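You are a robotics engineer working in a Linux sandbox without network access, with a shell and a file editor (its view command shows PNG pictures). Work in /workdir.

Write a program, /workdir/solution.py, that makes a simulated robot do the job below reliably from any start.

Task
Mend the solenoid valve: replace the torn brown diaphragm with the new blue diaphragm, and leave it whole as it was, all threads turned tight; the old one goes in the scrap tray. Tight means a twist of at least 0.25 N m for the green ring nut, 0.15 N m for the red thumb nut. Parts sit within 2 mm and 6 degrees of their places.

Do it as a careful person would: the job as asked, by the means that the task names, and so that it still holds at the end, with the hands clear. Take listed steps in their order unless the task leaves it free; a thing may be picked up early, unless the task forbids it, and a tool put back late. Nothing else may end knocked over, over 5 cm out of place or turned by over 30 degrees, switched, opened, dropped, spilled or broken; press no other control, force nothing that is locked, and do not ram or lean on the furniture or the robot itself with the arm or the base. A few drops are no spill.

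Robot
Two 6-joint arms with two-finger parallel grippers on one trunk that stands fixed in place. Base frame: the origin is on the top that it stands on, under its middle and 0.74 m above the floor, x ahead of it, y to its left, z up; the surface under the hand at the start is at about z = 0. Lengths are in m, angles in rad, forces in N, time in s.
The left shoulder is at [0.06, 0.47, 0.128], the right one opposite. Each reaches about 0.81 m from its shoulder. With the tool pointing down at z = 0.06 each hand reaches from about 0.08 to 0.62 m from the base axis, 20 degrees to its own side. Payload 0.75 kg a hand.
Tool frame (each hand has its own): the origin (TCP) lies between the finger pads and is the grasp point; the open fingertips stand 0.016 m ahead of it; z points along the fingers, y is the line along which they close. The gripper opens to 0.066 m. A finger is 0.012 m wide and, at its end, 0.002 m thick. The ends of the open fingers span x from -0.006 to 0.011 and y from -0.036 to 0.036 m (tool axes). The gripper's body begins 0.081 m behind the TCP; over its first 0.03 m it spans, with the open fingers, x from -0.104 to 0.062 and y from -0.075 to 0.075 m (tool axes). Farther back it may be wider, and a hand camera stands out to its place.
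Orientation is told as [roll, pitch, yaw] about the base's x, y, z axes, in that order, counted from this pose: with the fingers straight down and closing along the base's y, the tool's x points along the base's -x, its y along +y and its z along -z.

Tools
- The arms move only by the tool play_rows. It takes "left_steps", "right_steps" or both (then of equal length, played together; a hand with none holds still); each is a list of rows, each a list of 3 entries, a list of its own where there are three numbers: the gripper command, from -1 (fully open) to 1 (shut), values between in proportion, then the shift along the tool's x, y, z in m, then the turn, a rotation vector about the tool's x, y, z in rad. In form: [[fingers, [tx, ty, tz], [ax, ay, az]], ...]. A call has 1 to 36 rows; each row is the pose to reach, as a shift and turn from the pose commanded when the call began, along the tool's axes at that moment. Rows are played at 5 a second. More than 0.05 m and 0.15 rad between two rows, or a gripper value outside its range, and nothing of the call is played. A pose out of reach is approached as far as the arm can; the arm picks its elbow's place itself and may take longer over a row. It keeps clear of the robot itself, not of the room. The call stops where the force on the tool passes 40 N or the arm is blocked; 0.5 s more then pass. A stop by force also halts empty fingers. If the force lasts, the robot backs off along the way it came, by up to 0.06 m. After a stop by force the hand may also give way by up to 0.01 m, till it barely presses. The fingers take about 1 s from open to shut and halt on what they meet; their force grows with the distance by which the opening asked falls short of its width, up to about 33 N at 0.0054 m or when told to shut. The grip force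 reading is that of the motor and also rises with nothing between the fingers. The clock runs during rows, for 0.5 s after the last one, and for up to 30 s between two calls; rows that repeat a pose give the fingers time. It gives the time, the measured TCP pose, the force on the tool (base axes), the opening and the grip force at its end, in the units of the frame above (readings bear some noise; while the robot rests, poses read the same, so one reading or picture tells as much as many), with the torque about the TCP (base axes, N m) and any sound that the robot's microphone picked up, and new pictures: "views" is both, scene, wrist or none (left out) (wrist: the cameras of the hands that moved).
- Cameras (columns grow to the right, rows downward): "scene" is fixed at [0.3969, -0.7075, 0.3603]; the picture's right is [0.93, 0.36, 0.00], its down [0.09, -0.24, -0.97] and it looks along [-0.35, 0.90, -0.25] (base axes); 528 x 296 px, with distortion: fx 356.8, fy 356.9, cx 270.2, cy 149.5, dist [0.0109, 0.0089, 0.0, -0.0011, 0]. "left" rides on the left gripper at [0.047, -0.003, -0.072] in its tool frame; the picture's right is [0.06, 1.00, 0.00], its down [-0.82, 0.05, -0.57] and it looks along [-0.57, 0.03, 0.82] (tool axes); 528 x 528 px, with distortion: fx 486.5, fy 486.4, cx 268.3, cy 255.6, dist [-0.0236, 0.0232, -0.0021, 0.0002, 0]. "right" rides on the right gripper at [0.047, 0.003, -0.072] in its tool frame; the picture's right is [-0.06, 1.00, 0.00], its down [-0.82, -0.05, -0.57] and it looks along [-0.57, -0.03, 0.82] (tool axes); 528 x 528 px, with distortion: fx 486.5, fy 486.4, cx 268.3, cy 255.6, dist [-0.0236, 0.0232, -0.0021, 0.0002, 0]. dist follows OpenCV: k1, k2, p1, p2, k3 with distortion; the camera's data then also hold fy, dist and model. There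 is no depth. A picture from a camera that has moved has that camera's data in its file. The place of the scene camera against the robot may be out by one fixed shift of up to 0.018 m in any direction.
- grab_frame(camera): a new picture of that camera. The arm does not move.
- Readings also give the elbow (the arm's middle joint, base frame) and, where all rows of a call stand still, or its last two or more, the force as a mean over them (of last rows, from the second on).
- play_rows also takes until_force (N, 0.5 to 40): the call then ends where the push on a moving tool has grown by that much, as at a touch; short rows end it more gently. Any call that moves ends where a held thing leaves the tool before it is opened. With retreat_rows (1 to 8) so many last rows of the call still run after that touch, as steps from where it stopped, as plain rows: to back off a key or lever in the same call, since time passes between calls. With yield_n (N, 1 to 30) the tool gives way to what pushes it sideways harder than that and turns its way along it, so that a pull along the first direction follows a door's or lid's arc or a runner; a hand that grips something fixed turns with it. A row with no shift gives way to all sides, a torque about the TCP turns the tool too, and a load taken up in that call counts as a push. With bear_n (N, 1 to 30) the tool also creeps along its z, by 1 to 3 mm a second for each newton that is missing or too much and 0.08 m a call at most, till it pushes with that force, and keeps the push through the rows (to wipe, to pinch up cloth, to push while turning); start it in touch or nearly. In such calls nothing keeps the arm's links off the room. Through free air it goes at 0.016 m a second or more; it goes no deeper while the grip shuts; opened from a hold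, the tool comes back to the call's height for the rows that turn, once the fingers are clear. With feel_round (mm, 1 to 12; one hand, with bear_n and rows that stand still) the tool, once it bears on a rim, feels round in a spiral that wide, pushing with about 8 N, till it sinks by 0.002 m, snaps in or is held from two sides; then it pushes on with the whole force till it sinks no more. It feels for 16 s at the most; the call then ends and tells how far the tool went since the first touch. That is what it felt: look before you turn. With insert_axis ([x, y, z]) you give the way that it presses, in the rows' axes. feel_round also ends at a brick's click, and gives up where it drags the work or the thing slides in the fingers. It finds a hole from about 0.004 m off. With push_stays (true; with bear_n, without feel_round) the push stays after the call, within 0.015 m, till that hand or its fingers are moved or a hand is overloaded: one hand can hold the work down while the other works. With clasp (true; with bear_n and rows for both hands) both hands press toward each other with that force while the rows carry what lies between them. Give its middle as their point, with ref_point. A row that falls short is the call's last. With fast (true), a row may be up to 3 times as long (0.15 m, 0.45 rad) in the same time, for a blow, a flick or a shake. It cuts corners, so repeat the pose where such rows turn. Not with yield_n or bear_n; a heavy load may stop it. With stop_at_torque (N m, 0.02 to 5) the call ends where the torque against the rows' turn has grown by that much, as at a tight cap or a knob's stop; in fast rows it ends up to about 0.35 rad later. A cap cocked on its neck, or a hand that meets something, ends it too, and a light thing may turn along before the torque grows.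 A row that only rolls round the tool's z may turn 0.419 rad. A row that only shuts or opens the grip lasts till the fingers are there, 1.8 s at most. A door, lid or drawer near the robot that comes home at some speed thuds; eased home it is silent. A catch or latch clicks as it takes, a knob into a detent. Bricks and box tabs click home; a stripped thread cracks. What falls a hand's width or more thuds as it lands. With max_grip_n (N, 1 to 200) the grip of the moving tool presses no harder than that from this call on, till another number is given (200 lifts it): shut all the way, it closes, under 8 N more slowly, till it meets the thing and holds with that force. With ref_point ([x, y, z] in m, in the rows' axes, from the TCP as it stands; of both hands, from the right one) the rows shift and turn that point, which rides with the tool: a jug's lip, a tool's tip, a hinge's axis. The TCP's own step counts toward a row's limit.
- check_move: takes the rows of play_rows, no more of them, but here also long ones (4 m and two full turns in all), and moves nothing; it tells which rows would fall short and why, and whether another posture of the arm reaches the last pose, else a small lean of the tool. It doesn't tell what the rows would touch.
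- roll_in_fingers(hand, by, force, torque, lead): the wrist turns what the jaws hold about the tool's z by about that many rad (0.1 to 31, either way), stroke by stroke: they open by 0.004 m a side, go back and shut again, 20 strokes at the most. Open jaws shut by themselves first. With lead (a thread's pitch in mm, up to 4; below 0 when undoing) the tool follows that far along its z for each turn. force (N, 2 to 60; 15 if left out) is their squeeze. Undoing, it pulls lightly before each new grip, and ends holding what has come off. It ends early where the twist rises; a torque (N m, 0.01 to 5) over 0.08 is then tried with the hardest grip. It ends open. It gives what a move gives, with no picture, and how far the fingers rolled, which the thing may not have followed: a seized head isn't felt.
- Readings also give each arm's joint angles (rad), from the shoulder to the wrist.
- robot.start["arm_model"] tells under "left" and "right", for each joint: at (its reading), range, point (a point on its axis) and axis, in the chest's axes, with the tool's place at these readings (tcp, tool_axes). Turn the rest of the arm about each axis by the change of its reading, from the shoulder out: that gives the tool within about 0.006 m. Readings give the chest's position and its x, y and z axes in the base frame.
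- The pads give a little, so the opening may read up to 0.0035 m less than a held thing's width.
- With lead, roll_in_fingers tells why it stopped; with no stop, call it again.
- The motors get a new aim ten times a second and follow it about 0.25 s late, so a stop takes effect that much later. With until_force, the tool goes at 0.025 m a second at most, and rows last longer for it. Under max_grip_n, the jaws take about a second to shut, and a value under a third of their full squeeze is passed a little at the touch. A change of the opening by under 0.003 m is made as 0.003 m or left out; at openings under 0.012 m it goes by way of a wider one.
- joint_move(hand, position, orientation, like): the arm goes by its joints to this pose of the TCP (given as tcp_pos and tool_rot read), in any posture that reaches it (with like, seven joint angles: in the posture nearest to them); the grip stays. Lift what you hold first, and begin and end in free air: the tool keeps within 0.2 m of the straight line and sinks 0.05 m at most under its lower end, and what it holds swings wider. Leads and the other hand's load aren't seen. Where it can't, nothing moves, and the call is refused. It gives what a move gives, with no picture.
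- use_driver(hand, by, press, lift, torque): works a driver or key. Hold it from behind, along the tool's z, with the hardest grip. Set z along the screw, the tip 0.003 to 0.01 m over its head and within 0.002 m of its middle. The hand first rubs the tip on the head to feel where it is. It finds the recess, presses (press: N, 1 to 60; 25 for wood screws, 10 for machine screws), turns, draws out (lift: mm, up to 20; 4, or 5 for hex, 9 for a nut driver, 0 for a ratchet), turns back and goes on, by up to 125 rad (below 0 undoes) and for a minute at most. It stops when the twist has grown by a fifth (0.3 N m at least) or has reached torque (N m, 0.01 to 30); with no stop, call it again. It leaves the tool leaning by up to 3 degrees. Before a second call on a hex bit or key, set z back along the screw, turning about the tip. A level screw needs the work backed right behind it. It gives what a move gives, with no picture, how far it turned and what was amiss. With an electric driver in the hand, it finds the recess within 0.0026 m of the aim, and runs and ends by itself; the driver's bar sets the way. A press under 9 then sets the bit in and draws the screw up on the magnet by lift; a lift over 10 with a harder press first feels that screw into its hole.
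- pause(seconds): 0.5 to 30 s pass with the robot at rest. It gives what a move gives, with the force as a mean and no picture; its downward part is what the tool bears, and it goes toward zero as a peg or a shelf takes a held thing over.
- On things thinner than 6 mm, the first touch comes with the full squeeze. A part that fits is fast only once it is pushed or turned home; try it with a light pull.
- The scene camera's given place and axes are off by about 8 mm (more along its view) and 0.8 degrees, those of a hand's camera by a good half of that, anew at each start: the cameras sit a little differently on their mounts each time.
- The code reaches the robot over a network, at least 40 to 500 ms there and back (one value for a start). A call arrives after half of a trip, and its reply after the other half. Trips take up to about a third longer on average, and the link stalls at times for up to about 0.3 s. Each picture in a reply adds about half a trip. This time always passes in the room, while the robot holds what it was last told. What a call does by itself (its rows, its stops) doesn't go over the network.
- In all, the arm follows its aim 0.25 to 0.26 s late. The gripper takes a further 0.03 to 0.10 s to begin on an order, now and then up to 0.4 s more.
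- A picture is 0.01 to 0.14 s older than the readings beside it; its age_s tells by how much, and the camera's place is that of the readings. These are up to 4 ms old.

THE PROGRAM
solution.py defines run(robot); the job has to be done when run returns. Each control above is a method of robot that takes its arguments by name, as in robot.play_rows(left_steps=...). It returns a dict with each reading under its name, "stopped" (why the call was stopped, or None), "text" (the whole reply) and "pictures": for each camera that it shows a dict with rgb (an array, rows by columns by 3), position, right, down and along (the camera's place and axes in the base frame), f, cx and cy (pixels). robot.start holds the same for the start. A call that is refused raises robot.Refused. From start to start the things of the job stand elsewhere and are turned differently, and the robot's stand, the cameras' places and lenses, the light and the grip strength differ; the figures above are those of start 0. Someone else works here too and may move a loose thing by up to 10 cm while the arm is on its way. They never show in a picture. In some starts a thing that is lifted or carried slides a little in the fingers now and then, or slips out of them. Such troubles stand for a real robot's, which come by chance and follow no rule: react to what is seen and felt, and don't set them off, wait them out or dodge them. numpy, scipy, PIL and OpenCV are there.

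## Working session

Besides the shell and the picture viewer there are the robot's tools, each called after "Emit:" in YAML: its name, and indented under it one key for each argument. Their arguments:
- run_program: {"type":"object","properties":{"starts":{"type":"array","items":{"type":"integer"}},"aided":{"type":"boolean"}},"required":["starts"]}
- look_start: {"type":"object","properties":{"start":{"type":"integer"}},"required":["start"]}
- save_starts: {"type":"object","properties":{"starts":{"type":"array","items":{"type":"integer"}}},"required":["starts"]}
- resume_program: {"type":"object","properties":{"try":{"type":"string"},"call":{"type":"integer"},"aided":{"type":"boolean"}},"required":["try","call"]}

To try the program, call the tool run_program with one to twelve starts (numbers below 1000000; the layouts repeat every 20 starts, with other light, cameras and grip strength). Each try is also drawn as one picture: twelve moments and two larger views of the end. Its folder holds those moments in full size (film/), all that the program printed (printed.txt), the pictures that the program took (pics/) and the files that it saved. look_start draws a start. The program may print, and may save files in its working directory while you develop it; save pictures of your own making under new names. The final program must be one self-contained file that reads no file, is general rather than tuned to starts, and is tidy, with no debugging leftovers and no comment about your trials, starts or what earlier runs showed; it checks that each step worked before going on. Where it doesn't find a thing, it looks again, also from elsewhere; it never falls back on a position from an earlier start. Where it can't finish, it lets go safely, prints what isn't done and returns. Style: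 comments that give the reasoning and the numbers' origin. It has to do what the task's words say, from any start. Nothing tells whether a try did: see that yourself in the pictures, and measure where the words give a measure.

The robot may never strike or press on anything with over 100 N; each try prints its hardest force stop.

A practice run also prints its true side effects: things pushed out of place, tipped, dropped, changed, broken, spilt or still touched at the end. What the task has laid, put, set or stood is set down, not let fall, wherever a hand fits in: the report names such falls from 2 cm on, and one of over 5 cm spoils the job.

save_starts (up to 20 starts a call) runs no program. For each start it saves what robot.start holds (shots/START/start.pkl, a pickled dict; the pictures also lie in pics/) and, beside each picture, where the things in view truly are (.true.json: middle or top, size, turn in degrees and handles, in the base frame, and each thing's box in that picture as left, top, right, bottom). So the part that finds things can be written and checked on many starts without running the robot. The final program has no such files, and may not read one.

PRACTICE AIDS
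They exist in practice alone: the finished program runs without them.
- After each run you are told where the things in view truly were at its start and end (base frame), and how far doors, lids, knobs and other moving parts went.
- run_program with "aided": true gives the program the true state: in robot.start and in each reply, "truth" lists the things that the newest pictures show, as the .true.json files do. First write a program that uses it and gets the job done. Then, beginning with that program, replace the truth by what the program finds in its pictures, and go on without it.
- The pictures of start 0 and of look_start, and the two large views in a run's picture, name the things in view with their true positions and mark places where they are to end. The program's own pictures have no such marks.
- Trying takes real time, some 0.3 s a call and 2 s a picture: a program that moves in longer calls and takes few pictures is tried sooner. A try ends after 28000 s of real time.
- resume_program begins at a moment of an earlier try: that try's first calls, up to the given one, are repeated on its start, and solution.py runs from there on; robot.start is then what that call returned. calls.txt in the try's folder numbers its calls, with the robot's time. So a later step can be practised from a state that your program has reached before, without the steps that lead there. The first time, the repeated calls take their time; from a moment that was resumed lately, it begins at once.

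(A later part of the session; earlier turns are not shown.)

```bash
cd /workdir && cat src/d_models.py src/e_arm.py
```

```text
# ----------------------------------------------------------------------------
# The things of the job. Their sizes are measured by triangulation in hand
# camera pictures. The valve's frame stands on the table under the valve's
# axis, with x along the pipe to the side of the coil's plug.
# ----------------------------------------------------------------------------

def make_bench():
    """The board with the pipe and the valve's body: all that never moves."""
    shape = Shape(2.0)
    # The board's foot blends into its own shadow, so only its upper edges are used.
    shape.box("rim", (-139.6, 139.6), (-49.6, 49.6), (0, 11.9), edges=False)
    shape.box("wood", (-139.6, 139.6), (-49.6, 49.6), (11.9, 12))
    shape.box("paper", (-50, 50), (-47.9, -31.9), (12.1, 12.2))
    for side in (-1, 1):
        pipe = pose((0, 0, 32.1), (0, side * np.pi / 2, 0))
        union = [[(side * x, 16.9 * np.cos(a), 32.1 + 16.9 * np.sin(a)) for a in np.arange(6) * np.pi / 3]
                 for x in (44, 55.9)]
        clamp = (side * 82.1, side * 97.8)
        shape.lathe("black", [(12.9, 20), (12.9, 44)], pipe)
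        shape.block("black", *union)
        shape.lathe("white", [(10.7, 55.9), (10.7, 112), (13.45, 112), (13.45, 133.7), (0, 133.7)], pipe)
        shape.box("steel", clamp, (-31.7, 31.7), (12, 13.6))
        shape.box("steel", clamp, (-12.5, 12.5), (12, 32), edges=False)
        shape.lathe("steel", [(0, 82.1), (12, 82.1), (12, 97.8), (0, 97.8)], pipe, edges=False)
    shape.lathe("black", [(20, 12), (24.3, 17)], edges=False)
    return shape.lathe("black", [(24.3, 17), (24.3, 52.8), (26.2, 52.8), (26.2, 64), (23, 64), (23, 58), (0, 58)])


def make_fingers(width):
    """Both fingers in the tool's frame: wedges that meet only at their tips."""
    shape = Shape(0.7)
    for side in (-1, 1):
        tip, root, knuckle = ([(x, side * (width / 2 + y), z) for x, y, z in corners] for corners in (
            [(-1.85, -0.15, 14.65), (8, 0, 15), (8, 1.55, 15), (-1.85, 1.55, 14.65)],
            [(-29.55, 7.6, -61), (18.15, 5.2, -37), (18.15, 24.8, -37), (-29.55, 30, -61)],
            [(-30, 8, -75), (26, 7, -48), (26, 30, -48), (-30, 30, -75)]))
        shape.block("finger", tip, root, edges=False).block("finger", root, knuckle, edges=False)
        shape.line(tip[0], root[0]).line(tip[2], root[2]).line(tip[0], tip[1]).line(tip[1], tip[2])
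    return shape


class Thing:
    """Something to look for. Its frame stands on its axis, at its foot.

    It is told by the `colour` that lies about the height `heart`. `tilts` are those at which it can rest.
    `place` is its pose in the valve's frame, or None while it is in a hand or not found.
    """

    def __init__(self, name, shape, colour, heart, tilts=(0,)):
        self.name, self.shape, self.colour, self.heart, self.tilts = name, shape, STUFF[colour], heart, tilts
        self.radius, self.height = np.hypot(*shape.points.T[:2]).max(), shape.points[:, 2].max()
        self.place = None


class Part(Thing):
    """A part of the valve. Its foot sits at the height `seat`, and first meets what guides it there at `entry`.

    It is gripped with the TCP `hold` above its foot, and the opening then reads `width`.
    """

    def __init__(self, *looks, seat, entry, width, hold):
        super().__init__(*looks)
        self.seat, self.entry, self.width, self.hold = seat, entry, width, hold


def make_ring():
    shape = Shape().lathe("green", [(26, 0), (29.6, 0), (29.6, 16), (28.1, 17.5), (20.1, 17.5), (20.1, 14)])
    return Part("green ring nut", shape, "green", 12, seat=56, entry=65, width=59.5, hold=19)


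def make_head():
    """Bonnet, coil and thumb nut, which stay screwed together."""
    shape = Shape().lathe("grey", [(22, 0), (22, 3), (26, 3), (26, 9), (20, 9), (20, 31.5), (16.7, 36), (0, 36)])
    shape.lathe("black", [(16.43, 36), (16.43, 62.5), (5, 62.5)]).box("black", (12, 28.6), (-8.7, 8.7), (40.7, 58.5))
    shape.lathe("yellow", [(16.6, 40.7), (16.6, 56.9)], spun(np.pi), arc=1.75)
    shape.lathe("red", [(12.27, 62.5), (12.27, 71.5), (11.7, 74.7), (0, 75.5)])
    return Part("valve head", shape, "red", 71, (0, 103 * DEG), seat=61, entry=69, width=30.5, hold=58)


def make_spring():
    shape = Shape(0.6).lathe("wire", [(7, 0.3), (8.6, 0.3), (8.8, 18.8), (7, 18.8), (7, 0.3)])
    return Part("spring", shape, "wire", 9.5, (0, 90 * DEG), seat=73.5, entry=84, width=16.3, hold=19)


def make_plate():
    shape = Shape(0.6).lathe("white", [(6.65, 0), (17, 0), (17, 2.2), (10.7, 2.2), (10.7, 12.4), (6.65, 12.4)])
    shape.lathe("wire", [(6.65, 12.4), (6.65, 0)], edges=False)
    return Part("white backing plate", shape, "white", 5, (0, 122 * DEG, 180 * DEG),
                seat=61, entry=84, width=19.2, hold=20.5)


def make_diaphragm(name, colour):
    shape = Shape(0.7).lathe(colour, [(0, 0), (22.1, 0), (22.1, 2.7), (6, 2.7), (6, 23.3), (4.5, 25.6), (0, 25.6)])
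    return Part(name, shape, colour, 3, (0, 128 * DEG), seat=58, entry=64, width=9, hold=22)


def make_tray():
    shape = Shape(2.0).box("red", (-60, 60), (-55, 55), (0, 4))
    for side in (-1, 1):
        shape.box("red", (side * 57, side * 60), (-55, 55), (4, 35)).box("red", (-60, 60), (side * 52, side * 55), (4, 35))
    return Thing("scrap tray", shape, "red", 18)


# ----------------------------------------------------------------------------
# The arms
# ----------------------------------------------------------------------------

# Link sizes, from robot.start["arm_model"].
UPPER_ARM = np.array([59.55, 0.0, 300.0])
FOREARM = 300.0
HAND = 199.7
DOWN = np.diag([-1.0, 1.0, -1.0, 1.0])  # the tool's axes at roll = pitch = yaw = 0
FULL_OPENING = 66.0


def pitched(angle):
    return pose(turn=(0, angle, 0))


class Arm:
    """One arm as its motors know it: readings, commands and the friction between the two."""

    def __init__(self, robot, side):
        self.robot, self.side = robot, side
        model = robot.start["arm_model"][side]
        self.sense = np.sign(model["axis"][0][2])
        self.shoulder = 1000 * (np.array(model["point"][1]) + [0, 0, robot.start["chest position"][2]])
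        self.limits = np.delete(model["range"], 2, axis=0)
        self.grip = -1.0
        self.read(robot.start)
        self.aim, self.slack, self.command = self.joints, np.zeros(6), self.reading

    def frames(self, q):
        """The frames of shoulder, elbow, wrist (before and after its pitch) and tool."""
        shoulder = pose(self.shoulder) @ spun(self.sense * q[0]) @ pitched(q[1])
        elbow = shoulder @ pose(UPPER_ARM, (0, q[2], 0))
        wrist = elbow @ pose((0, 0, FOREARM), (0, 0, self.sense * q[3]))
        return shoulder, elbow, wrist, wrist @ pitched(q[4]) @ pose((0, 0, HAND), (0, 0, self.sense * q[5]))

    def forward(self, q):
        return self.frames(q)[-1]

    def backward(self, T):
        """The elbow-up joint angles for a tool pose."""
        wrist = T[:3, 3] - HAND * T[:3, 2] - self.shoulder
        upper, crook = np.linalg.norm(UPPER_ARM), np.arctan2(UPPER_ARM[0], UPPER_ARM[2])
        bend = np.arccos(np.clip((wrist @ wrist - upper ** 2 - FOREARM ** 2) / (2 * upper * FOREARM), -1, 1))
        waist = np.arctan2(wrist[1], wrist[0])
        slope = (np.arctan2(np.hypot(*wrist[:2]), wrist[2])
                 - np.arctan2(FOREARM * np.sin(bend), upper + FOREARM * np.cos(bend)))
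        rest = inverse(spun(waist) @ pitched(slope + bend)) @ T
        roll, pitch = np.arctan2(rest[1, 2], rest[0, 2]), np.arccos(np.clip(rest[2, 2], -1, 1))
        twist = np.arctan2(rest[2, 1], -rest[2, 0])
        return np.array([self.sense * waist, slope - crook, bend + crook, self.sense * roll, pitch,
                         self.sense * twist])

    def levers(self, q):
        """The lever (in m) on which the hand's weight acts at each joint."""
        shoulder, elbow, wrist, tool = self.frames(q)
        weight = apply(tool, (0, 0, -HAND / 2))
        joints = ((shoulder, 1, 1), (elbow, 1, 1), (wrist, 2, self.sense), (wrist, 1, 1))
        return np.r_[0, [sign * F[:3, axis] @ np.cross(UP, weight - F[:3, 3]) for F, axis, sign in joints], 0] / 1000

    def command_for(self, q):
        """The command that brings the readings to `q`.

        A joint sags under the hand's weight, and sticks until its command leads it by some mrad (both from
        stepping each joint to and fro). `slack` tells on which side of that band each joint stands.
        """
        lever = self.levers(q)[1]
        sag, band = np.array([[0, 2 + 44 * lever, 6, -1, -0.5, 0], [2.2, 44 * lever - 2, 8, 2.2, 4, 3]]) / 1000
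        return self.forward(q - sag + band * self.slack)

    def read(self, reply):
        self.reply = reply
        turn = Rotation.from_euler("xyz", reply[self.side + "_tool_rot"]).as_matrix()
        self.reading = pose(1000 * np.array(reply[self.side + "_tcp_pos"]), turn) @ DOWN
        self.joints = self.backward(self.reading)
        self.width = 1000 * reply[self.side + "_width"]
        return reply

    def jump(self, q):
        """Goes by the joints. This is the only call that names an absolute pose."""
        self.aim, self.slack = q, np.clip((q - self.joints) / 0.03, -1, 1)
        self.command = T = self.command_for(q)
        self.read(self.robot.joint_move(
            hand=self.side, position=(T[:3, 3] / 1000).tolist(), like=np.insert(q, 2, 0.0).tolist(),
            orientation=Rotation.from_matrix((T @ DOWN)[:3, :3]).as_euler("xyz").tolist()))

    def play(self, commands, **options):
        """Plays commanded poses; returns why they were stopped, if they were."""
        for first in range(0, len(commands), 36):
            steps = [to_vector(inverse(self.command) @ T) for T in commands[first:first + 36]]
            rows = [[self.grip, (step[:3] / 1000).tolist(), step[3:].tolist()] for step in steps]
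            stopped = self.read(self.robot.play_rows(**{self.side + "_steps": rows}, **options))["stopped"]
            self.command = commands[first + len(rows) - 1]
            if stopped:
                # Rows count from the commanded pose, and a stop leaves that some mm off the reading.
                self.jump(self.joints)
                return stopped
        return None

    def follow(self, path, **options):
        """Takes the readings along a path of joint angles; an extra first row takes up the slack."""
        turns = np.diff(np.vstack([self.aim, path]), axis=0)
        commands = []
        for q, turn in zip([self.aim, *path], [turns[0], 0, *turns[1:]]):
            self.slack = np.clip(self.slack + turn / 0.0012, -1, 1)
            commands.append(self.command_for(q))
        self.aim = path[-1]
        return self.play(commands, **options)

    def roll(self, angle, pace=0.4, **options):
        """Turns the last joint alone, by `pace` rad a row. A positive angle does a thread up."""
        rows = int(np.ceil(abs(angle) / pace))
        self.aim = self.aim + self.sense * angle * np.eye(6)[5]
        return self.play([self.command @ spun(angle * (i + 1) / rows) for i in range(rows)], **options)
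```

```bash
cd /workdir && cat src/f_hand.py src/g_world.py
```

```text
# ----------------------------------------------------------------------------
# Where the hands truly are
# ----------------------------------------------------------------------------

class Trouble(Exception):
    """A step did not work."""


class Shot(Picture):
    """A hand camera's picture. It keeps the joint angles, so that it gains from later calibration."""

    def __init__(self, hand):
        super().__init__(hand.arm.robot.grab_frame(camera=hand.side)["pictures"][hand.side], hand.gains)
        self.hand, self.joints, self.fingers = hand, hand.arm.joints, make_fingers(hand.arm.width)

    def tool(self):
        return self.hand.pose_at(self.joints, self.hand.errors)

    def view(self, others=()):
        return self, self.hand.camera_at(self.joints, self.hand.errors), [(self.fingers, self.tool()), *others]


class Hand:
    """An arm with its camera, as it truly stands. `errors` is its share of the calibration's state."""

    # Joint offsets (up to 3 degrees); joint sag per m of lever; what these two leave unexplained at the
    # tool (about 1 mm and 0.2 degrees, changing slowly with the posture); and the camera's shift and turn.
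    SPREAD = np.r_[[0.03] * 6, 0.02, 0.06, 0.03, 0.06, [0.8] * 3, [0.004] * 3, [0.3] * 3, [0.006] * 3]
    USUAL = np.r_[[0] * 6, 0, 0.03, 0, -0.08, [0] * 12]

    def __init__(self, robot, side, errors):
        self.side, self.errors, self.arm = side, errors, Arm(robot, side)
        self.facing = -np.sign(self.arm.shoulder[1]) * np.pi / 2
        self.gains, self.last_look = 1.0, self.arm.reading
        self.held, self.in_hand = None, None
        # The fingers are in every picture, and show how the camera really sits on its mount.
        picture = Picture(robot.start["pictures"][side])
        mount = inverse(self.arm.reading) @ picture.told_pose
        fit = fit_shape(make_fingers(self.arm.width), np.eye(4), [4, 3, 5, 0.004, 0.004, 0.004],
                        [(picture, mount, [])], (70, 30, 12, 4))
        self.mount = inverse(fit.pose) @ mount

    def bend(self, q, errors):
        return errors[:6] + np.r_[0, errors[6:10], 0] * self.arm.levers(q)

    def pose_at(self, q, errors):
        T = self.arm.forward(q + self.bend(q, errors))
        return pose(T[:3, 3]) @ from_vector(errors[10:16]) @ pose(turn=T[:3, :3])

    def camera_at(self, q, errors):
        return self.pose_at(q, errors) @ from_vector(errors[16:]) @ self.mount

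    def pose(self):
        return self.pose_at(self.arm.joints, self.errors)

    def aim(self):
        return self.pose_at(self.arm.aim, self.errors)

    def joints_for(self, T):
        q = self.arm.backward(pose(T[:3, 3] - self.errors[10:13], -self.errors[13:16]) @ pose(turn=T[:3, :3]))
        return q - self.bend(q - self.bend(q, self.errors), self.errors)

    def reserve(self, T):
        """By how many mm the arm could stretch beyond a pose; a joint near its limit counts 200 mm a rad."""
        q = self.joints_for(T)
        stretch = np.linalg.norm(apply(T, (0, 0, -HAND)) - self.arm.shoulder)
        play = np.minimum(q - self.arm.limits[:, 0], self.arm.limits[:, 1] - q).min()
        return min(np.linalg.norm(UPPER_ARM) + FOREARM - stretch, 200 * play)

    def viewing(self, point, distance, yaw, elevation):
        """The tool pose from which the camera looks at a point. Fingers down, it looks 55 degrees down."""
        T = spun(yaw) @ pitched(elevation - 55 * DEG) @ DOWN
        return pose(point - apply(T @ self.mount, (0, 0, distance))) @ T

    def overlook(self, out, swing, elevation):
        """A pose above everything on the table, with the camera `out` from the shoulder, swung inward."""
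        yaw = np.sign(self.facing) * swing * DEG
        point = np.r_[self.arm.shoulder[:2] + out * np.array([np.cos(yaw), np.sin(yaw)]), 390]
        return self.viewing(point, 0, yaw, elevation * DEG)

    def check(self, stopped):
        """Raises Trouble if a move was stopped or the held part is gone."""
        if self.held and self.arm.width < 1.5:
            part, self.held = self.held, None
            raise Trouble(f"the {part.name} slipped out of the fingers")
        if stopped:
            raise Trouble(stopped)

    def move(self, *goals, speed=150.0):
        """Goes straight from goal to goal at `speed` mm/s, easing in and out."""
        stops = [self.aim(), *goals]
        legs = [(b[:3, 3] - a[:3, 3], rotvec(inverse(a) @ b)) for a, b in zip(stops, stops[1:])]
        # Rows last 0.2 s; a turn of 0.12 rad counts as much as a row's way.
        ends = np.cumsum([0] + [max(np.linalg.norm(shift) / (0.2 * speed), np.linalg.norm(turn) / 0.12, 1e-3)
                                for shift, turn in legs])
        rows = int(np.ceil(ends[-1])) + (2 if speed > 30 else 0)
        pace = np.clip(np.minimum(np.arange(rows) + 1.5, rows - np.arange(rows) - 0.4) / 2.5, min(30 / speed, 1), 1)
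        path = []
        for at in np.cumsum(pace) / pace.sum() * ends[-1]:
            i = min(np.searchsorted(ends, at) - 1, len(legs) - 1)
            part = (at - ends[i]) / (ends[i + 1] - ends[i])
            path.append(self.joints_for(pose(part * legs[i][0]) @ stops[i] @ pose(turn=part * legs[i][1])))
        self.check(self.arm.follow(path, fast=True))

    def shift(self, by, speed=20.0):
        self.move(pose(by) @ self.aim(), speed=speed)

    def miss(self, goal):
        return self.pose()[:3, 3] - goal[:3, 3]

    def settle(self, goal, within=0.8):
        """Comes down on `goal` in stages, each of which takes out part of the miss before it.

        Joints that keep turning one way have no slack, so this mostly ends within a mm; if not, it starts anew.
        """
        for attempt in range(3):
            if self.aim()[2, 3] < goal[2, 3] + 29 or apart(self.aim(), goal) > 2:
                self.move(raised(30) @ goal, speed=60.0)
            bias = np.zeros(3)
            for height, speed, gain in ((16, 50.0, 0.8), (8, 25.0, 0.6), (4, 25.0, 0.6), (0, 25.0, 0)):
                self.move(pose(bias + height * UP) @ goal, speed=speed)
                miss = self.miss(raised(height) @ goal)
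                if miss[2] > 7:
                    raise Trouble("something is in the way")
                bias -= gain * miss
            if max(np.hypot(*miss[:2]), abs(miss[2]) / 2) < within * (1 + attempt / 2):
                return
        if abs(miss).max() > 3:
            raise Trouble("the hand did not get to its place")

    def centre(self, goal):
        """Nudges the hand toward `goal`, where there is no room to settle from above."""
        for _ in range(5):
            miss = self.miss(goal)
            if np.hypot(*miss[:2]) < 0.8 and abs(miss[2]) < 1.5:
                break
            self.shift(-0.7 * np.clip(miss, -4, 4))

    def open_to(self, width):
        self.arm.grip = float(np.clip(1 - 2 * width / FULL_OPENING, -1, 1))
        self.arm.play([self.arm.command] * 2)


# ----------------------------------------------------------------------------
# Where the things are
# ----------------------------------------------------------------------------

CELL = 5
GROUND = np.stack(np.meshgrid(np.arange(-200, 700, CELL), np.arange(-600, 600, CELL), 0.0, indexing="ij"), -1)[:, :, 0]


class World:
    """Where things are. A Kalman filter joins all views of the valve into its place and the arms' errors."""

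    def __init__(self, robot):
        self.state = np.r_[0.0, 0.0, 0.0, Hand.USUAL, Hand.USUAL]
        self.covariance = np.diag(np.r_[50.0, 50.0, 0.2, Hand.SPREAD, Hand.SPREAD] ** 2)
        self.slots = {"left": slice(3, 25), "right": slice(25, 47)}
        self.hands = [Hand(robot, side, self.state[slot]) for side, slot in self.slots.items()]
        self.bench, self.tray, self.ring, self.head = make_bench(), make_tray(), make_ring(), make_head()
        self.spring, self.plate = make_spring(), make_plate()
        self.old, self.new = make_diaphragm("torn brown diaphragm", "brown"), make_diaphragm("new blue diaphragm", "blue")
        self.things = [self.tray, self.ring, self.head, self.spring, self.plate, self.old, self.new]
        for part in (self.ring, self.head, self.spring, self.plate, self.old):
            part.place = raised(part.seat)
        self.bare = np.zeros(GROUND.shape[:2], bool)
        self.room = None

    def valve(self, state=None):
        x, y, yaw = (self.state if state is None else state)[:3]
        return pose((x, y, 0), (0, 0, yaw))

    def pose_of(self, thing):
        return self.valve() @ thing.place

    def note(self, thing, T):
        thing.place = inverse(self.valve()) @ T

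    def slide_ring(self, part, height):
        """Once undone, the ring nut rides on the head, this high over its foot, and counts to its shape."""
        if part is self.head:
            part.shape = joined([(make_head().shape, np.eye(4)), (self.ring.shape, raised(height))])

    def placed(self, but=()):
        return [thing for thing in self.things if thing.place is not None and thing not in but]

    def scene(self, shot, but=()):
        """The shapes that may show in a shot, the bench first."""
        held = [(shot.hand.held.shape, shot.tool() @ shot.hand.in_hand)] if shot.hand.held not in (None, *but) else []
        return [(self.bench, self.valve()), *held, *((thing.shape, self.pose_of(thing)) for thing in self.placed(but))]

    def calibrate(self, shot, start=None):
        """Fits the bench in a shot, if it shows there, and corrects the state by it."""
        hand, slot = shot.hand, self.slots[shot.hand.side]
        # The tool's unexplained error is forgotten over some 400 mm or 1.5 rad of travel.
        local, reading = slot.start + np.arange(10, 16), hand.arm.forward(shot.joints)
        moved, hand.last_look = to_vector(inverse(hand.last_look) @ reading), reading
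        kept = np.exp(-np.linalg.norm(moved[:3]) / 400 - np.linalg.norm(moved[3:]) / 1.5 - 0.01)
        self.state[local] *= kept
        self.covariance[local] *= kept
        self.covariance[:, local] *= kept
        self.covariance[local, local] += (1 - kept ** 2) * Hand.SPREAD[10:16] ** 2

        def seen(state):
            return inverse(hand.camera_at(shot.joints, state[slot])) @ self.valve(state)

        back = inverse(seen(self.state))
        H = np.zeros((6, len(self.state)))
        for i in np.r_[0:3, slot]:
            H[:, i] = to_vector(back @ seen(self.state + 1e-5 * np.eye(len(self.state))[i])) / 1e-5
        spread = H @ self.covariance @ H.T
        vague = np.trace(spread[:3, :3]) > 3 ** 2
        fit = fit_shape(self.bench, self.valve(), spread, [shot.view(self.scene(shot)[1:])],
                        (30, 12, 4) if vague and start is None else (6, 4), start)
        if fit.good(0.7, 100) if vague else fit.good(0.55, 40):
            gain = self.covariance @ H.T @ np.linalg.inv(spread)
            self.state += gain @ to_vector(inverse(self.valve()) @ fit.pose)
            self.covariance -= gain @ (spread - np.linalg.inv(np.linalg.inv(spread) + fit.information)) @ gain.T

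    def measure(self, thing, shots, across, up, tilt):
        """Fits a thing near its known place, which may be off by so much. Tells whether it is there."""
        guess = self.pose_of(thing)
        fit = fit_shape(thing.shape, guess, level_spread(guess, across, up, tilt, 0.05),
                        [shot.view(self.scene(shot, [thing])) for shot in shots],
                        (30, 12, 4) if across > 2 else (16, 4) if up > 1 else (6, 4))
        if fit.good(0.45, 15):
            self.note(thing, fit.pose)
        return fit.good(0.45, 15)

    def off_board(self, points):
        """The distance of points from the board."""
        return np.linalg.norm(np.maximum(abs(apply(inverse(self.valve()), points)[..., :2]) - [140, 50], 0), axis=-1)

    def gap(self, points, but=()):
        """The distance of points from the board and from all known things."""
        return np.min([self.off_board(points), *(np.linalg.norm(points[..., :2] - self.pose_of(thing)[:2, 3], axis=-1)
                                                 - thing.radius for thing in self.placed(but))], 0)

    def chart(self, shots):
        """Maps the bare table. `room` is the distance to anything else that is unknown, and so may be tall."""
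        for shot in shots:
            canvas = Canvas(shot.view())
            bare = (likeness(canvas.tones, STUFF["table"]) > 0.25) & (canvas.stuff == STUFF["table"])
            pixels = shot.project(apply(inverse(canvas.camera), GROUND))
            self.bare |= cv2.remap(cv2.blur(bare.astype(np.float32), (3, 3)), (pixels.astype(np.float32) - 1) / 3, None,
                                   cv2.INTER_LINEAR) > 0.8
        # Known things hide some 20 mm of table around them, and specks under 25 mm are noise.
        unknown = cv2.morphologyEx((~self.bare & (self.gap(GROUND) > 20)).astype(np.uint8), cv2.MORPH_OPEN, np.ones((5, 5)))
        self.room = CELL * cv2.distanceTransform(1 - unknown, cv2.DIST_L2, 5)

    def room_at(self, points):
        cells = np.clip(np.rint((points[..., :2] - GROUND[0, 0, :2]) / CELL).astype(int), 0, np.array(self.room.shape) - 1)
        return self.room[cells[..., 0], cells[..., 1]]

    def elbow_room(self, T):
        """How far the gripper stays from unknown things; three discs cover its rail, its back and its camera."""
        return (self.room_at(apply(T, [(0, 0, -81), (-70, 0, -81), (47, 0, -81)])) - [75, 35, 25]).min()

    def floor(self, point):
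        """The height on which something would lie at a point, or None where unknown things stand."""
        if self.room_at(point) == 0:
            return None
        return 12.0 if self.off_board(point) == 0 else 0.0
```

```bash
cd /workdir && cat src/h_job.py
```

```text
# ----------------------------------------------------------------------------
# Looking, taking and setting down
# ----------------------------------------------------------------------------

# Arguments of Hand.overlook: where an idle hand waits, five views that cover its side of the table,
# and five in between for a second look.
REST = (160, 20, 65)
FIRST_VIEWS = ((160, 30, 70), (170, 80, 70), (350, 82, 65), (350, 58, 65), (350, 34, 65))
MORE_VIEWS = ((130, 55, 78), (150, 100, 75), (290, 95, 60), (270, 68, 55), (270, 45, 60))


class Handling:
    """Moves that any step needs. Only one hand is out at a time, so the arms cannot meet."""

    def __init__(self, robot):
        self.world, self.hand = World(robot), None

    def use(self, hand):
        if self.hand not in (None, hand):
            self.travel(self.hand.overlook(*REST))
        self.hand = hand

    def level(self):
        """The TCP's height for passing over everything known."""
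        hand, world = self.hand, self.world
        top = max(64, *(apply(thing.place, thing.shape.points)[:, 2].max() for thing in world.placed()))
        hang = max(16, apply(hand.in_hand, hand.held.shape.points)[:, 2].max()) if hand.held else 16
        return top + hang + 18

    def travel(self, goal):
        here = self.hand.aim()
        near = apart(here, goal) < 20 and np.linalg.norm(rotvec(inverse(here) @ goal)) < 0.2
        level = max(here[2, 3], goal[2, 3]) if near else self.level()
        self.hand.move(*(raised(max(level - T[2, 3], 0)) @ T for T in (here, goal)), goal)

    def look(self, goal=None):
        if goal is not None:
            self.travel(goal)
        shot = Shot(self.hand)
        self.world.calibrate(shot)
        return shot

    def sweep(self, views):
        """Pictures from above, with both hands."""
        shots = []
        for hand in self.world.hands:
            self.use(hand)
            own = []
            for view in views:
                hand.move(hand.overlook(*view), speed=250.0)
                own.append(Shot(hand))
            # Most of the ground between the arms is bare table, which gives the camera's white balance.
            ground = GROUND[(abs(GROUND[..., 0] - 180) < 120) & (abs(GROUND[..., 1]) < 400)][None]
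            pixels = [shot.project(apply(inverse(shot.view()[1]), ground)) for shot in own]
            colours = np.vstack([shot.sample(at)[shot.inside(at)] for shot, at in zip(own, pixels)])
            odd = np.linalg.norm(tone(colours) - np.median(tone(colours), 0), axis=1)
            gains = PALETTE[STUFF["table"]] / colours[odd <= np.quantile(odd, 0.33)].mean(0)
            hand.gains = hand.gains * gains
            for shot in own:
                shot.rgb *= gains
            shots += own
        return shots

    def survey(self):
        """Finds the valve, the tray, the new diaphragm and the bare table."""
        world = self.world
        for hand in world.hands:
            hand.arm.jump(hand.arm.joints)
            hand.move(raised(max(320 - hand.aim()[2, 3], 0)) @ hand.aim(), hand.overlook(*REST))
        whole = Thing("valve", joined([(world.bench, np.eye(4)), (world.ring.shape, world.ring.place),
                                       (world.head.shape, world.head.place)]), "green", 68)
        shots, seen_by = [], set()
        for views in (FIRST_VIEWS, MORE_VIEWS):
            for shot in self.sweep(views):
                shots.append(shot)
                fit = Canvas(shot.view()).search(whole, lambda point: 0.0, (0,))
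                if fit and fit.good(0.7, 150):
                    if not seen_by:
                        world.state[:3] = *fit.pose[:2, 3], heading(fit.pose)
                    world.calibrate(shot, fit.pose)
                    seen_by.add(shot.hand)
            canvases = [Canvas(shot.view(world.scene(shot, [world.tray, world.new]))) for shot in shots if seen_by]
            for thing in (world.tray, world.new):
                fits = [fit for fit in (canvas.search(thing, lambda point: 0.0, (0,)) for canvas in canvases) if fit]
                if fits:
                    world.note(thing, max(fits, key=lambda fit: fit.score ** 3 * fit.count).pose)
            if len(seen_by) == 2 and len(world.placed()) == len(world.things):
                return world.chart(shots)
        missing = [thing.name for thing in world.things if thing.place is None] if len(seen_by) == 2 else ["valve"]
        raise Trouble("not found: " + ", ".join(missing))

    def find(self, thing, near):
        """Looks for a thing that is not where it was: first around the point `near`, then everywhere."""
        world = self.world
        thing.place = None
        hands = sorted(world.hands, key=lambda hand: hand is not self.hand)
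        views = [(hand, hand.viewing(np.r_[near[:2], 0], distance, hand.facing + swing, elevation * DEG))
                 for hand in hands for distance, swing, elevation in ((300, 0, 70), (330, 0.8, 55), (330, -0.8, 55))]
        views = [(hand, T) for hand, T in views if hand.reserve(T) > 10 and world.elbow_room(T) > -60]
        views += [(hand, hand.overlook(*view)) for hand in hands for view in FIRST_VIEWS + MORE_VIEWS]
        for hand, T in views:
            self.use(hand)
            hand.open_to(FULL_OPENING)
            shot = self.look(T)
            fit = Canvas(shot.view(world.scene(shot))).search(thing, world.floor, thing.tilts)
            if fit:
                return world.note(thing, fit.pose)
        raise Trouble(f"the {thing.name} is not to be found")

    def pointing_down(self, point, yaws=None):
        """A fingers-down pose at a point, turned as the arm likes it best unless unknown things are near."""
        hand, world = self.hand, self.world
        if yaws is None:
            yaws = heading(world.valve()) + np.arange(0, 360, 30) * DEG
        poses = [(abs(wrap(yaw - hand.facing)), pose(point, (0, 0, yaw)) @ DOWN) for yaw in yaws]
        return min(poses, key=lambda p: 8 * p[0] - min(world.elbow_room(p[1]), 0) - 10 * min(hand.reserve(p[1]), 20))[1]

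    def grasp(self, part):
        """The tool pose in which a standing part is gripped."""
        T = self.world.pose_of(part)
        # The coil is gripped across its plug; the other parts are round.
        yaws = heading(T) + np.array([0, np.pi]) if part is self.world.head else None
        return self.pointing_down(apply(T, (0, 0, part.hold - 10)) + 10 * UP, yaws)

    def pick(self, part):
        hand, world = self.hand, self.world
        hand.open_to(FULL_OPENING)
        on_valve = apart(part.place, np.eye(4)) < 10
        for _ in range(3):
            above = raised(45) @ self.grasp(part)
            if not world.measure(part, [self.look(above)], *((1, 1, 0.01) if on_valve else (5, 2.5, 0.01))):
                part.place = None
                raise Trouble(f"the {part.name} had moved")
            if apart(above, self.grasp(part)) < 8:
                break
        hand.open_to(part.width + 26)
        hand.settle(self.grasp(part))
        hand.open_to(0)
        if abs(hand.arm.width - part.width) > 3.5:
            raise Trouble(f"the fingers missed the {part.name}")
        # Shutting has brought the part into the fingers' middle plane.
        hand.held, hand.in_hand = part, inverse(hand.pose()) @ world.pose_of(part)
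        hand.in_hand[1, 3] = 0
        part.place = None
        world.slide_ring(part, -5)
        hand.shift((0, 0, 30 if on_valve else 12), 25.0)

    def regard(self):
        """Measures how the held part sits. Between flat pads it can slide in x and z and swing about y."""
        hand, shot = self.hand, self.look()
        square = pose((0, 0, 12)) @ DOWN
        # Gripped rubber looks squashed as a whole, as much as its 12 mm stem; the pads give another 1.4 mm.
        squash = min((hand.arm.width + 1.4) / 12, 1) if hand.held in (self.world.old, self.world.new) else 1
        shape = joined([(hand.held.shape, np.diag([1, squash, 1, 1]) @ inverse(square) @ hand.in_hand)])
        fit = fit_shape(shape, shot.tool() @ square, [1.5, 0.2, 2, 0.005, 0.04, 0.03],
                        [shot.view(self.world.scene(shot, [hand.held]))], (30, 12, 4))
        if fit.good(0.4, 15):
            hand.in_hand = inverse(shot.tool()) @ fit.pose @ inverse(square) @ hand.in_hand

    def holding_at(self, foot):
        """The tool pose in which the held part stands upright with its foot at a point."""
        hand, world = self.hand, self.world
        if hand.held is world.head:
            return pose(foot, (0, 0, heading(world.valve()))) @ inverse(hand.in_hand)
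        yaw = heading(self.pointing_down(foot + 20 * UP)) - heading(inverse(hand.in_hand))
        return pose(foot, (0, 0, yaw)) @ inverse(hand.in_hand)

    def press(self, goal):
        """Goes straight down to 2 mm beyond `goal` (some 3 N). Tells whether nothing held it up on the way."""
        hand = self.hand
        height = hand.miss(goal)[2]
        while height > -2:
            step = min(4.5, height + 2.01)
            height -= step
            hand.shift((0, 0, -step))
            if hand.miss(goal)[2] > max(height + 3.5, 2.5):
                return False
        return True

    def release(self):
        hand = self.hand
        part, hand.held = hand.held, None
        self.world.note(part, hand.pose() @ hand.in_hand)
        self.world.slide_ring(part, 4 if part.place[2, 3] > 50 else 0)
        hand.open_to(hand.arm.width + 16)
        hand.shift(-45 * hand.aim()[:3, 2], 60.0)
        hand.open_to(FULL_OPENING)

    def set_down(self, foot):
        self.travel(raised(36) @ self.holding_at(foot))
        self.regard()
        self.hand.move(raised(7) @ self.holding_at(foot), speed=50.0)
        self.press(self.holding_at(foot))
        if self.hand.miss(self.holding_at(foot))[2] > 6:
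            raise Trouble("the place is not free")
        self.release()

    def free_place(self, hands):
        """A bare spot near the valve, which these hands reach, with room for the open fingers around it."""
        world = self.world
        far = np.max([np.linalg.norm(GROUND[..., :2] - hand.arm.shoulder[:2], axis=-1) for hand in hands], 0)
        close = np.min([np.linalg.norm(GROUND[..., :2] - hand.arm.shoulder[:2], axis=-1) for hand in hands], 0)
        lacks = (110 - world.room, 60 - world.gap(GROUND), far - 490, 230 - close)
        cost = np.linalg.norm(GROUND - world.valve()[:3, 3], axis=-1) + 8 * np.maximum(lacks, 0).sum(0)
        return GROUND.reshape(-1, 3)[np.where(world.bare, cost, np.inf).argmin()]

    def let_go(self):
        """Backs off upward; what the hand holds is set down on the table."""
        hand = self.hand
        if not hand.held:
            hand.open_to(max(hand.arm.width + 16, 40))
        hand.shift((0, 0, np.clip(self.level() - hand.aim()[2, 3], 1, 60)), 50.0)
        if hand.held:
            self.set_down(self.free_place([hand]))

    def insert(self):
        """Lowers the held part into the valve. Where it meets a rim, it tries again a little aside."""
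        hand, world, part = self.hand, self.world, self.hand.held

        def goal(foot, attempt):
            return self.holding_at(apply(world.valve() @ spun(2.4 * attempt), (0.55 * np.sqrt(attempt), 0, foot)))

        self.travel(goal(part.entry + 34, 0))
        for attempt in range(9):
            self.regard()
            for _ in range(3):
                hover = goal(part.entry + 4, attempt)
                hand.settle(hover, 0.6)
                self.regard()
                if np.hypot(*hand.miss(goal(0, attempt))[:2]) < 0.8:
                    break
            if self.press(goal(part.seat, attempt)):
                return self.release()
            hand.move(raised(30) @ hover, speed=50.0)
        raise Trouble(f"the {part.name} does not go in")

    def side_views(self, point):
        """Two pictures of a point from 35 degrees above, 50 degrees apart: they give heights to half a mm."""
        hand, world = self.hand, self.world
        first, *others = (hand.viewing(point, 170, hand.facing + swing * DEG, 35 * DEG) for swing in (0, -50, 50))
        return [self.look(T) for T in (first, max(others, key=lambda T: min(world.elbow_room(T), hand.reserve(T))))]

    def seated(self, part):
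        """Looks whether a part sits in its place, with a margin to the 2 mm and 6 degrees that are allowed."""
        part.place = pose((0, 0, part.seat), (0, 0, heading(part.place)))
        shots = self.side_views(apply(self.world.pose_of(part), (0, 0, part.height / 2)))
        return (self.world.measure(part, shots, 1, 1.5, 0.02) and apart(part.place, np.eye(4)) < 1.7
                and abs(part.place[2, 3] - part.seat) < 1.7 and lean(part.place) < 4 * DEG)


# ----------------------------------------------------------------------------
# The job
# ----------------------------------------------------------------------------

STROKE = 1.8  # rad; any longer and the fingers would meet the pins of the coil's plug
LEAD = 3.0 / (2 * np.pi)  # the ring nut's rise per rad


class Job(Handling):
    def reach(self, hand, T):
        """A hand's reserve over a pose, at the height of travel."""
        return hand.reserve(pose((*T[:2, 3], 130), (0, 0, hand.facing)) @ DOWN)

    def carry(self, part, target, deliver):
        """Takes a part and calls `deliver`, until that tells of success.

        If no hand reaches both the part and the pose that `target` gives, it is passed on by way of the table.
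        """
        world = self.world
        for _ in range(8):
            try:
                source = world.pose_of(part)
                able = [hand for hand in self.hands if min(self.reach(hand, source), self.reach(hand, target())) > 20]
                self.use(able[0] if able else max(self.hands, key=lambda hand: self.reach(hand, source)))
                self.pick(part)
                if not able:
                    self.set_down(self.free_place(self.hands))
                elif deliver():
                    return
            except Trouble as trouble:
                print(f"Trying again: {trouble}")
                self.let_go()
                if part.place is None:
                    self.find(part, self.hand.pose()[:3, 3])
                if lean(part.place) > 0.5:
                    raise
        raise Trouble("it did not work in eight tries")

    def park(self, part):
        def deliver():
            self.set_down(self.free_place([self.hand]))
            return self.world.measure(part, [self.look()], 3, 2, 0.01)

        self.carry(part, self.world.valve, deliver)

    def fit_in(self, part):
        def deliver():
            self.insert()
            return self.seated(part)

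        self.carry(part, self.world.valve, deliver)

    def scrap(self):
        world = self.world

        def deliver():
            shot = self.look(raised(150) @ self.holding_at(world.pose_of(world.tray)[:3, 3]))
            if not world.measure(world.tray, [shot], 6, 2, 0.01):
                self.let_go()
                self.find(world.tray, world.pose_of(world.tray)[:3, 3])
                return False
            self.set_down(np.r_[world.pose_of(world.tray)[:2, 3], 4])
            shot = self.look(raised(90) @ self.hand.aim())
            return (world.measure(world.tray, [shot], 6, 2, 0.01) and world.measure(world.old, [shot], 4, 2, 0.01)
                    and apart(world.tray.place, world.old.place) < 30)

        self.carry(world.old, lambda: world.pose_of(world.tray), deliver)

    def at_ring(self, turn):
        """The tool pose on the ring nut at the start of a stroke by `turn`, which is centred across the plug."""
        world = self.world
        yaw = self.hand.facing + wrap(2 * (heading(world.pose_of(world.head)) - self.hand.facing)) / 2
        return pose((*world.valve()[:2, 3], world.ring.place[2, 3] + world.ring.hold), (0, 0, yaw + turn / 2)) @ DOWN

    def straddle_ring(self, turn):
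        self.use(self.hands[0])
        self.hand.open_to(FULL_OPENING)
        self.look(raised(100) @ self.at_ring(-turn))
        self.look(raised(100) @ self.at_ring(turn))
        self.hand.move(raised(52) @ self.at_ring(turn))
        self.look()
        self.hand.settle(raised(20) @ self.at_ring(turn))
        self.hand.shift((0, 0, -20))

    def stroke(self, turn, pace, **options):
        hand, ring = self.hand, self.world.ring
        hand.centre(self.at_ring(turn))
        hand.open_to(0)
        if abs(hand.arm.width - ring.width) > 3.5:
            raise Trouble("the fingers missed the ring nut")
        if turn > 0:
            hand.shift((0, 0, -LEAD * turn))
        return hand.arm.roll(turn, pace, **options)

    def back_stroke(self, turn):
        hand, world = self.hand, self.world
        hand.open_to(FULL_OPENING)
        hand.arm.roll(wrap(heading(hand.aim()) - heading(self.at_ring(turn))))
        shot = self.look()
        world.ring.place = raised(world.ring.place[2, 3] - LEAD * turn)
        world.measure(world.ring, [shot], 0.4, 1.5, 0.005)
        world.measure(world.head, [shot], 0.3, 0.3, 0.003)
        return world.ring.place[2, 3]

    def undo_ring(self):
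        ring = self.world.ring
        self.straddle_ring(-STROKE)
        feet = []
        while len(feet) < 3 or min(feet[-3:]) < ring.entry - 0.9:
            if len(feet) == 24:
                raise Trouble("the ring nut does not come off")
            self.stroke(-STROKE, 0.3)
            feet.append(self.back_stroke(-STROKE))
        self.hand.shift((0, 0, 80), 80.0)
        ring.place = None
        self.world.slide_ring(self.world.head, 4)

    def twist(self):
        return self.hand.arm.reply[self.hand.side + "_moment"][2]

    def tighten(self, goal, torque):
        """Grips a nut and turns it on in small steps, until it takes `torque`. Returns the most that it took."""
        hand = self.hand
        hand.centre(goal)
        idle = []
        for _ in range(4):
            hand.arm.roll(0.02)
            idle.append(self.twist())
        hand.open_to(0)
        taken = [0.0]
        for _ in range(30):
            hand.arm.roll(0.012)
            taken.append(self.twist() - np.mean(idle[1:]))
            if min(taken[-2:]) > torque:
                break
        hand.open_to(hand.arm.width + 20)
        print("tight", np.round(idle, 2), np.round(taken, 2))
        return np.minimum(taken[1:], taken[:-1]).max()

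    def do_up_ring(self):
        self.world.head.shape, self.world.ring.place = make_head().shape, raised(self.world.ring.entry)
        self.straddle_ring(STROKE)
        for count in range(24):
            stopped = self.stroke(STROKE, 0.06, stop_at_torque=0.25)
            foot = self.back_stroke(STROKE)
            if stopped and foot < 57.5:
                break
        self.tighten(self.at_ring(STROKE), 0.45)
        self.hand.shift((0, 0, 95), 80.0)

    def do_up_thumb_nut(self):
        goal = raised(81.5 - self.world.head.hold) @ self.grasp(self.world.head)
        self.travel(raised(32) @ goal)
        self.hand.open_to(44)
        self.hand.settle(goal)
        self.tighten(goal, 0.26)
        self.hand.shift((0, 0, 35), 80.0)

    def prepare(self):
        """Ranks the hands: the first works on the valve. Where both could, it is the one by the new diaphragm."""
        world = self.world
        self.survey()
        self.hands = sorted(world.hands, key=lambda hand: -min(self.reach(hand, world.valve()), 50)
                            - 0.01 * self.reach(hand, world.pose_of(world.new)))

    def steps(self):
        world = self.world
        stack = (world.head, world.spring, world.plate)
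        return [("find the things", self.prepare),
                ("undo the ring nut", self.undo_ring),
                *((f"take out the {part.name}", self.park, part) for part in stack),
                ("put the torn diaphragm in the scrap tray", self.scrap),
                *((f"fit the {part.name}", self.fit_in, part) for part in (world.new, *stack[::-1])),
                ("tighten the ring nut", self.do_up_ring),
                ("tighten the thumb nut", self.do_up_thumb_nut),
                ("take the hands away", self.use, None)]

    def run(self):
        for _, step, *arguments in self.steps():
            step(*arguments)
```

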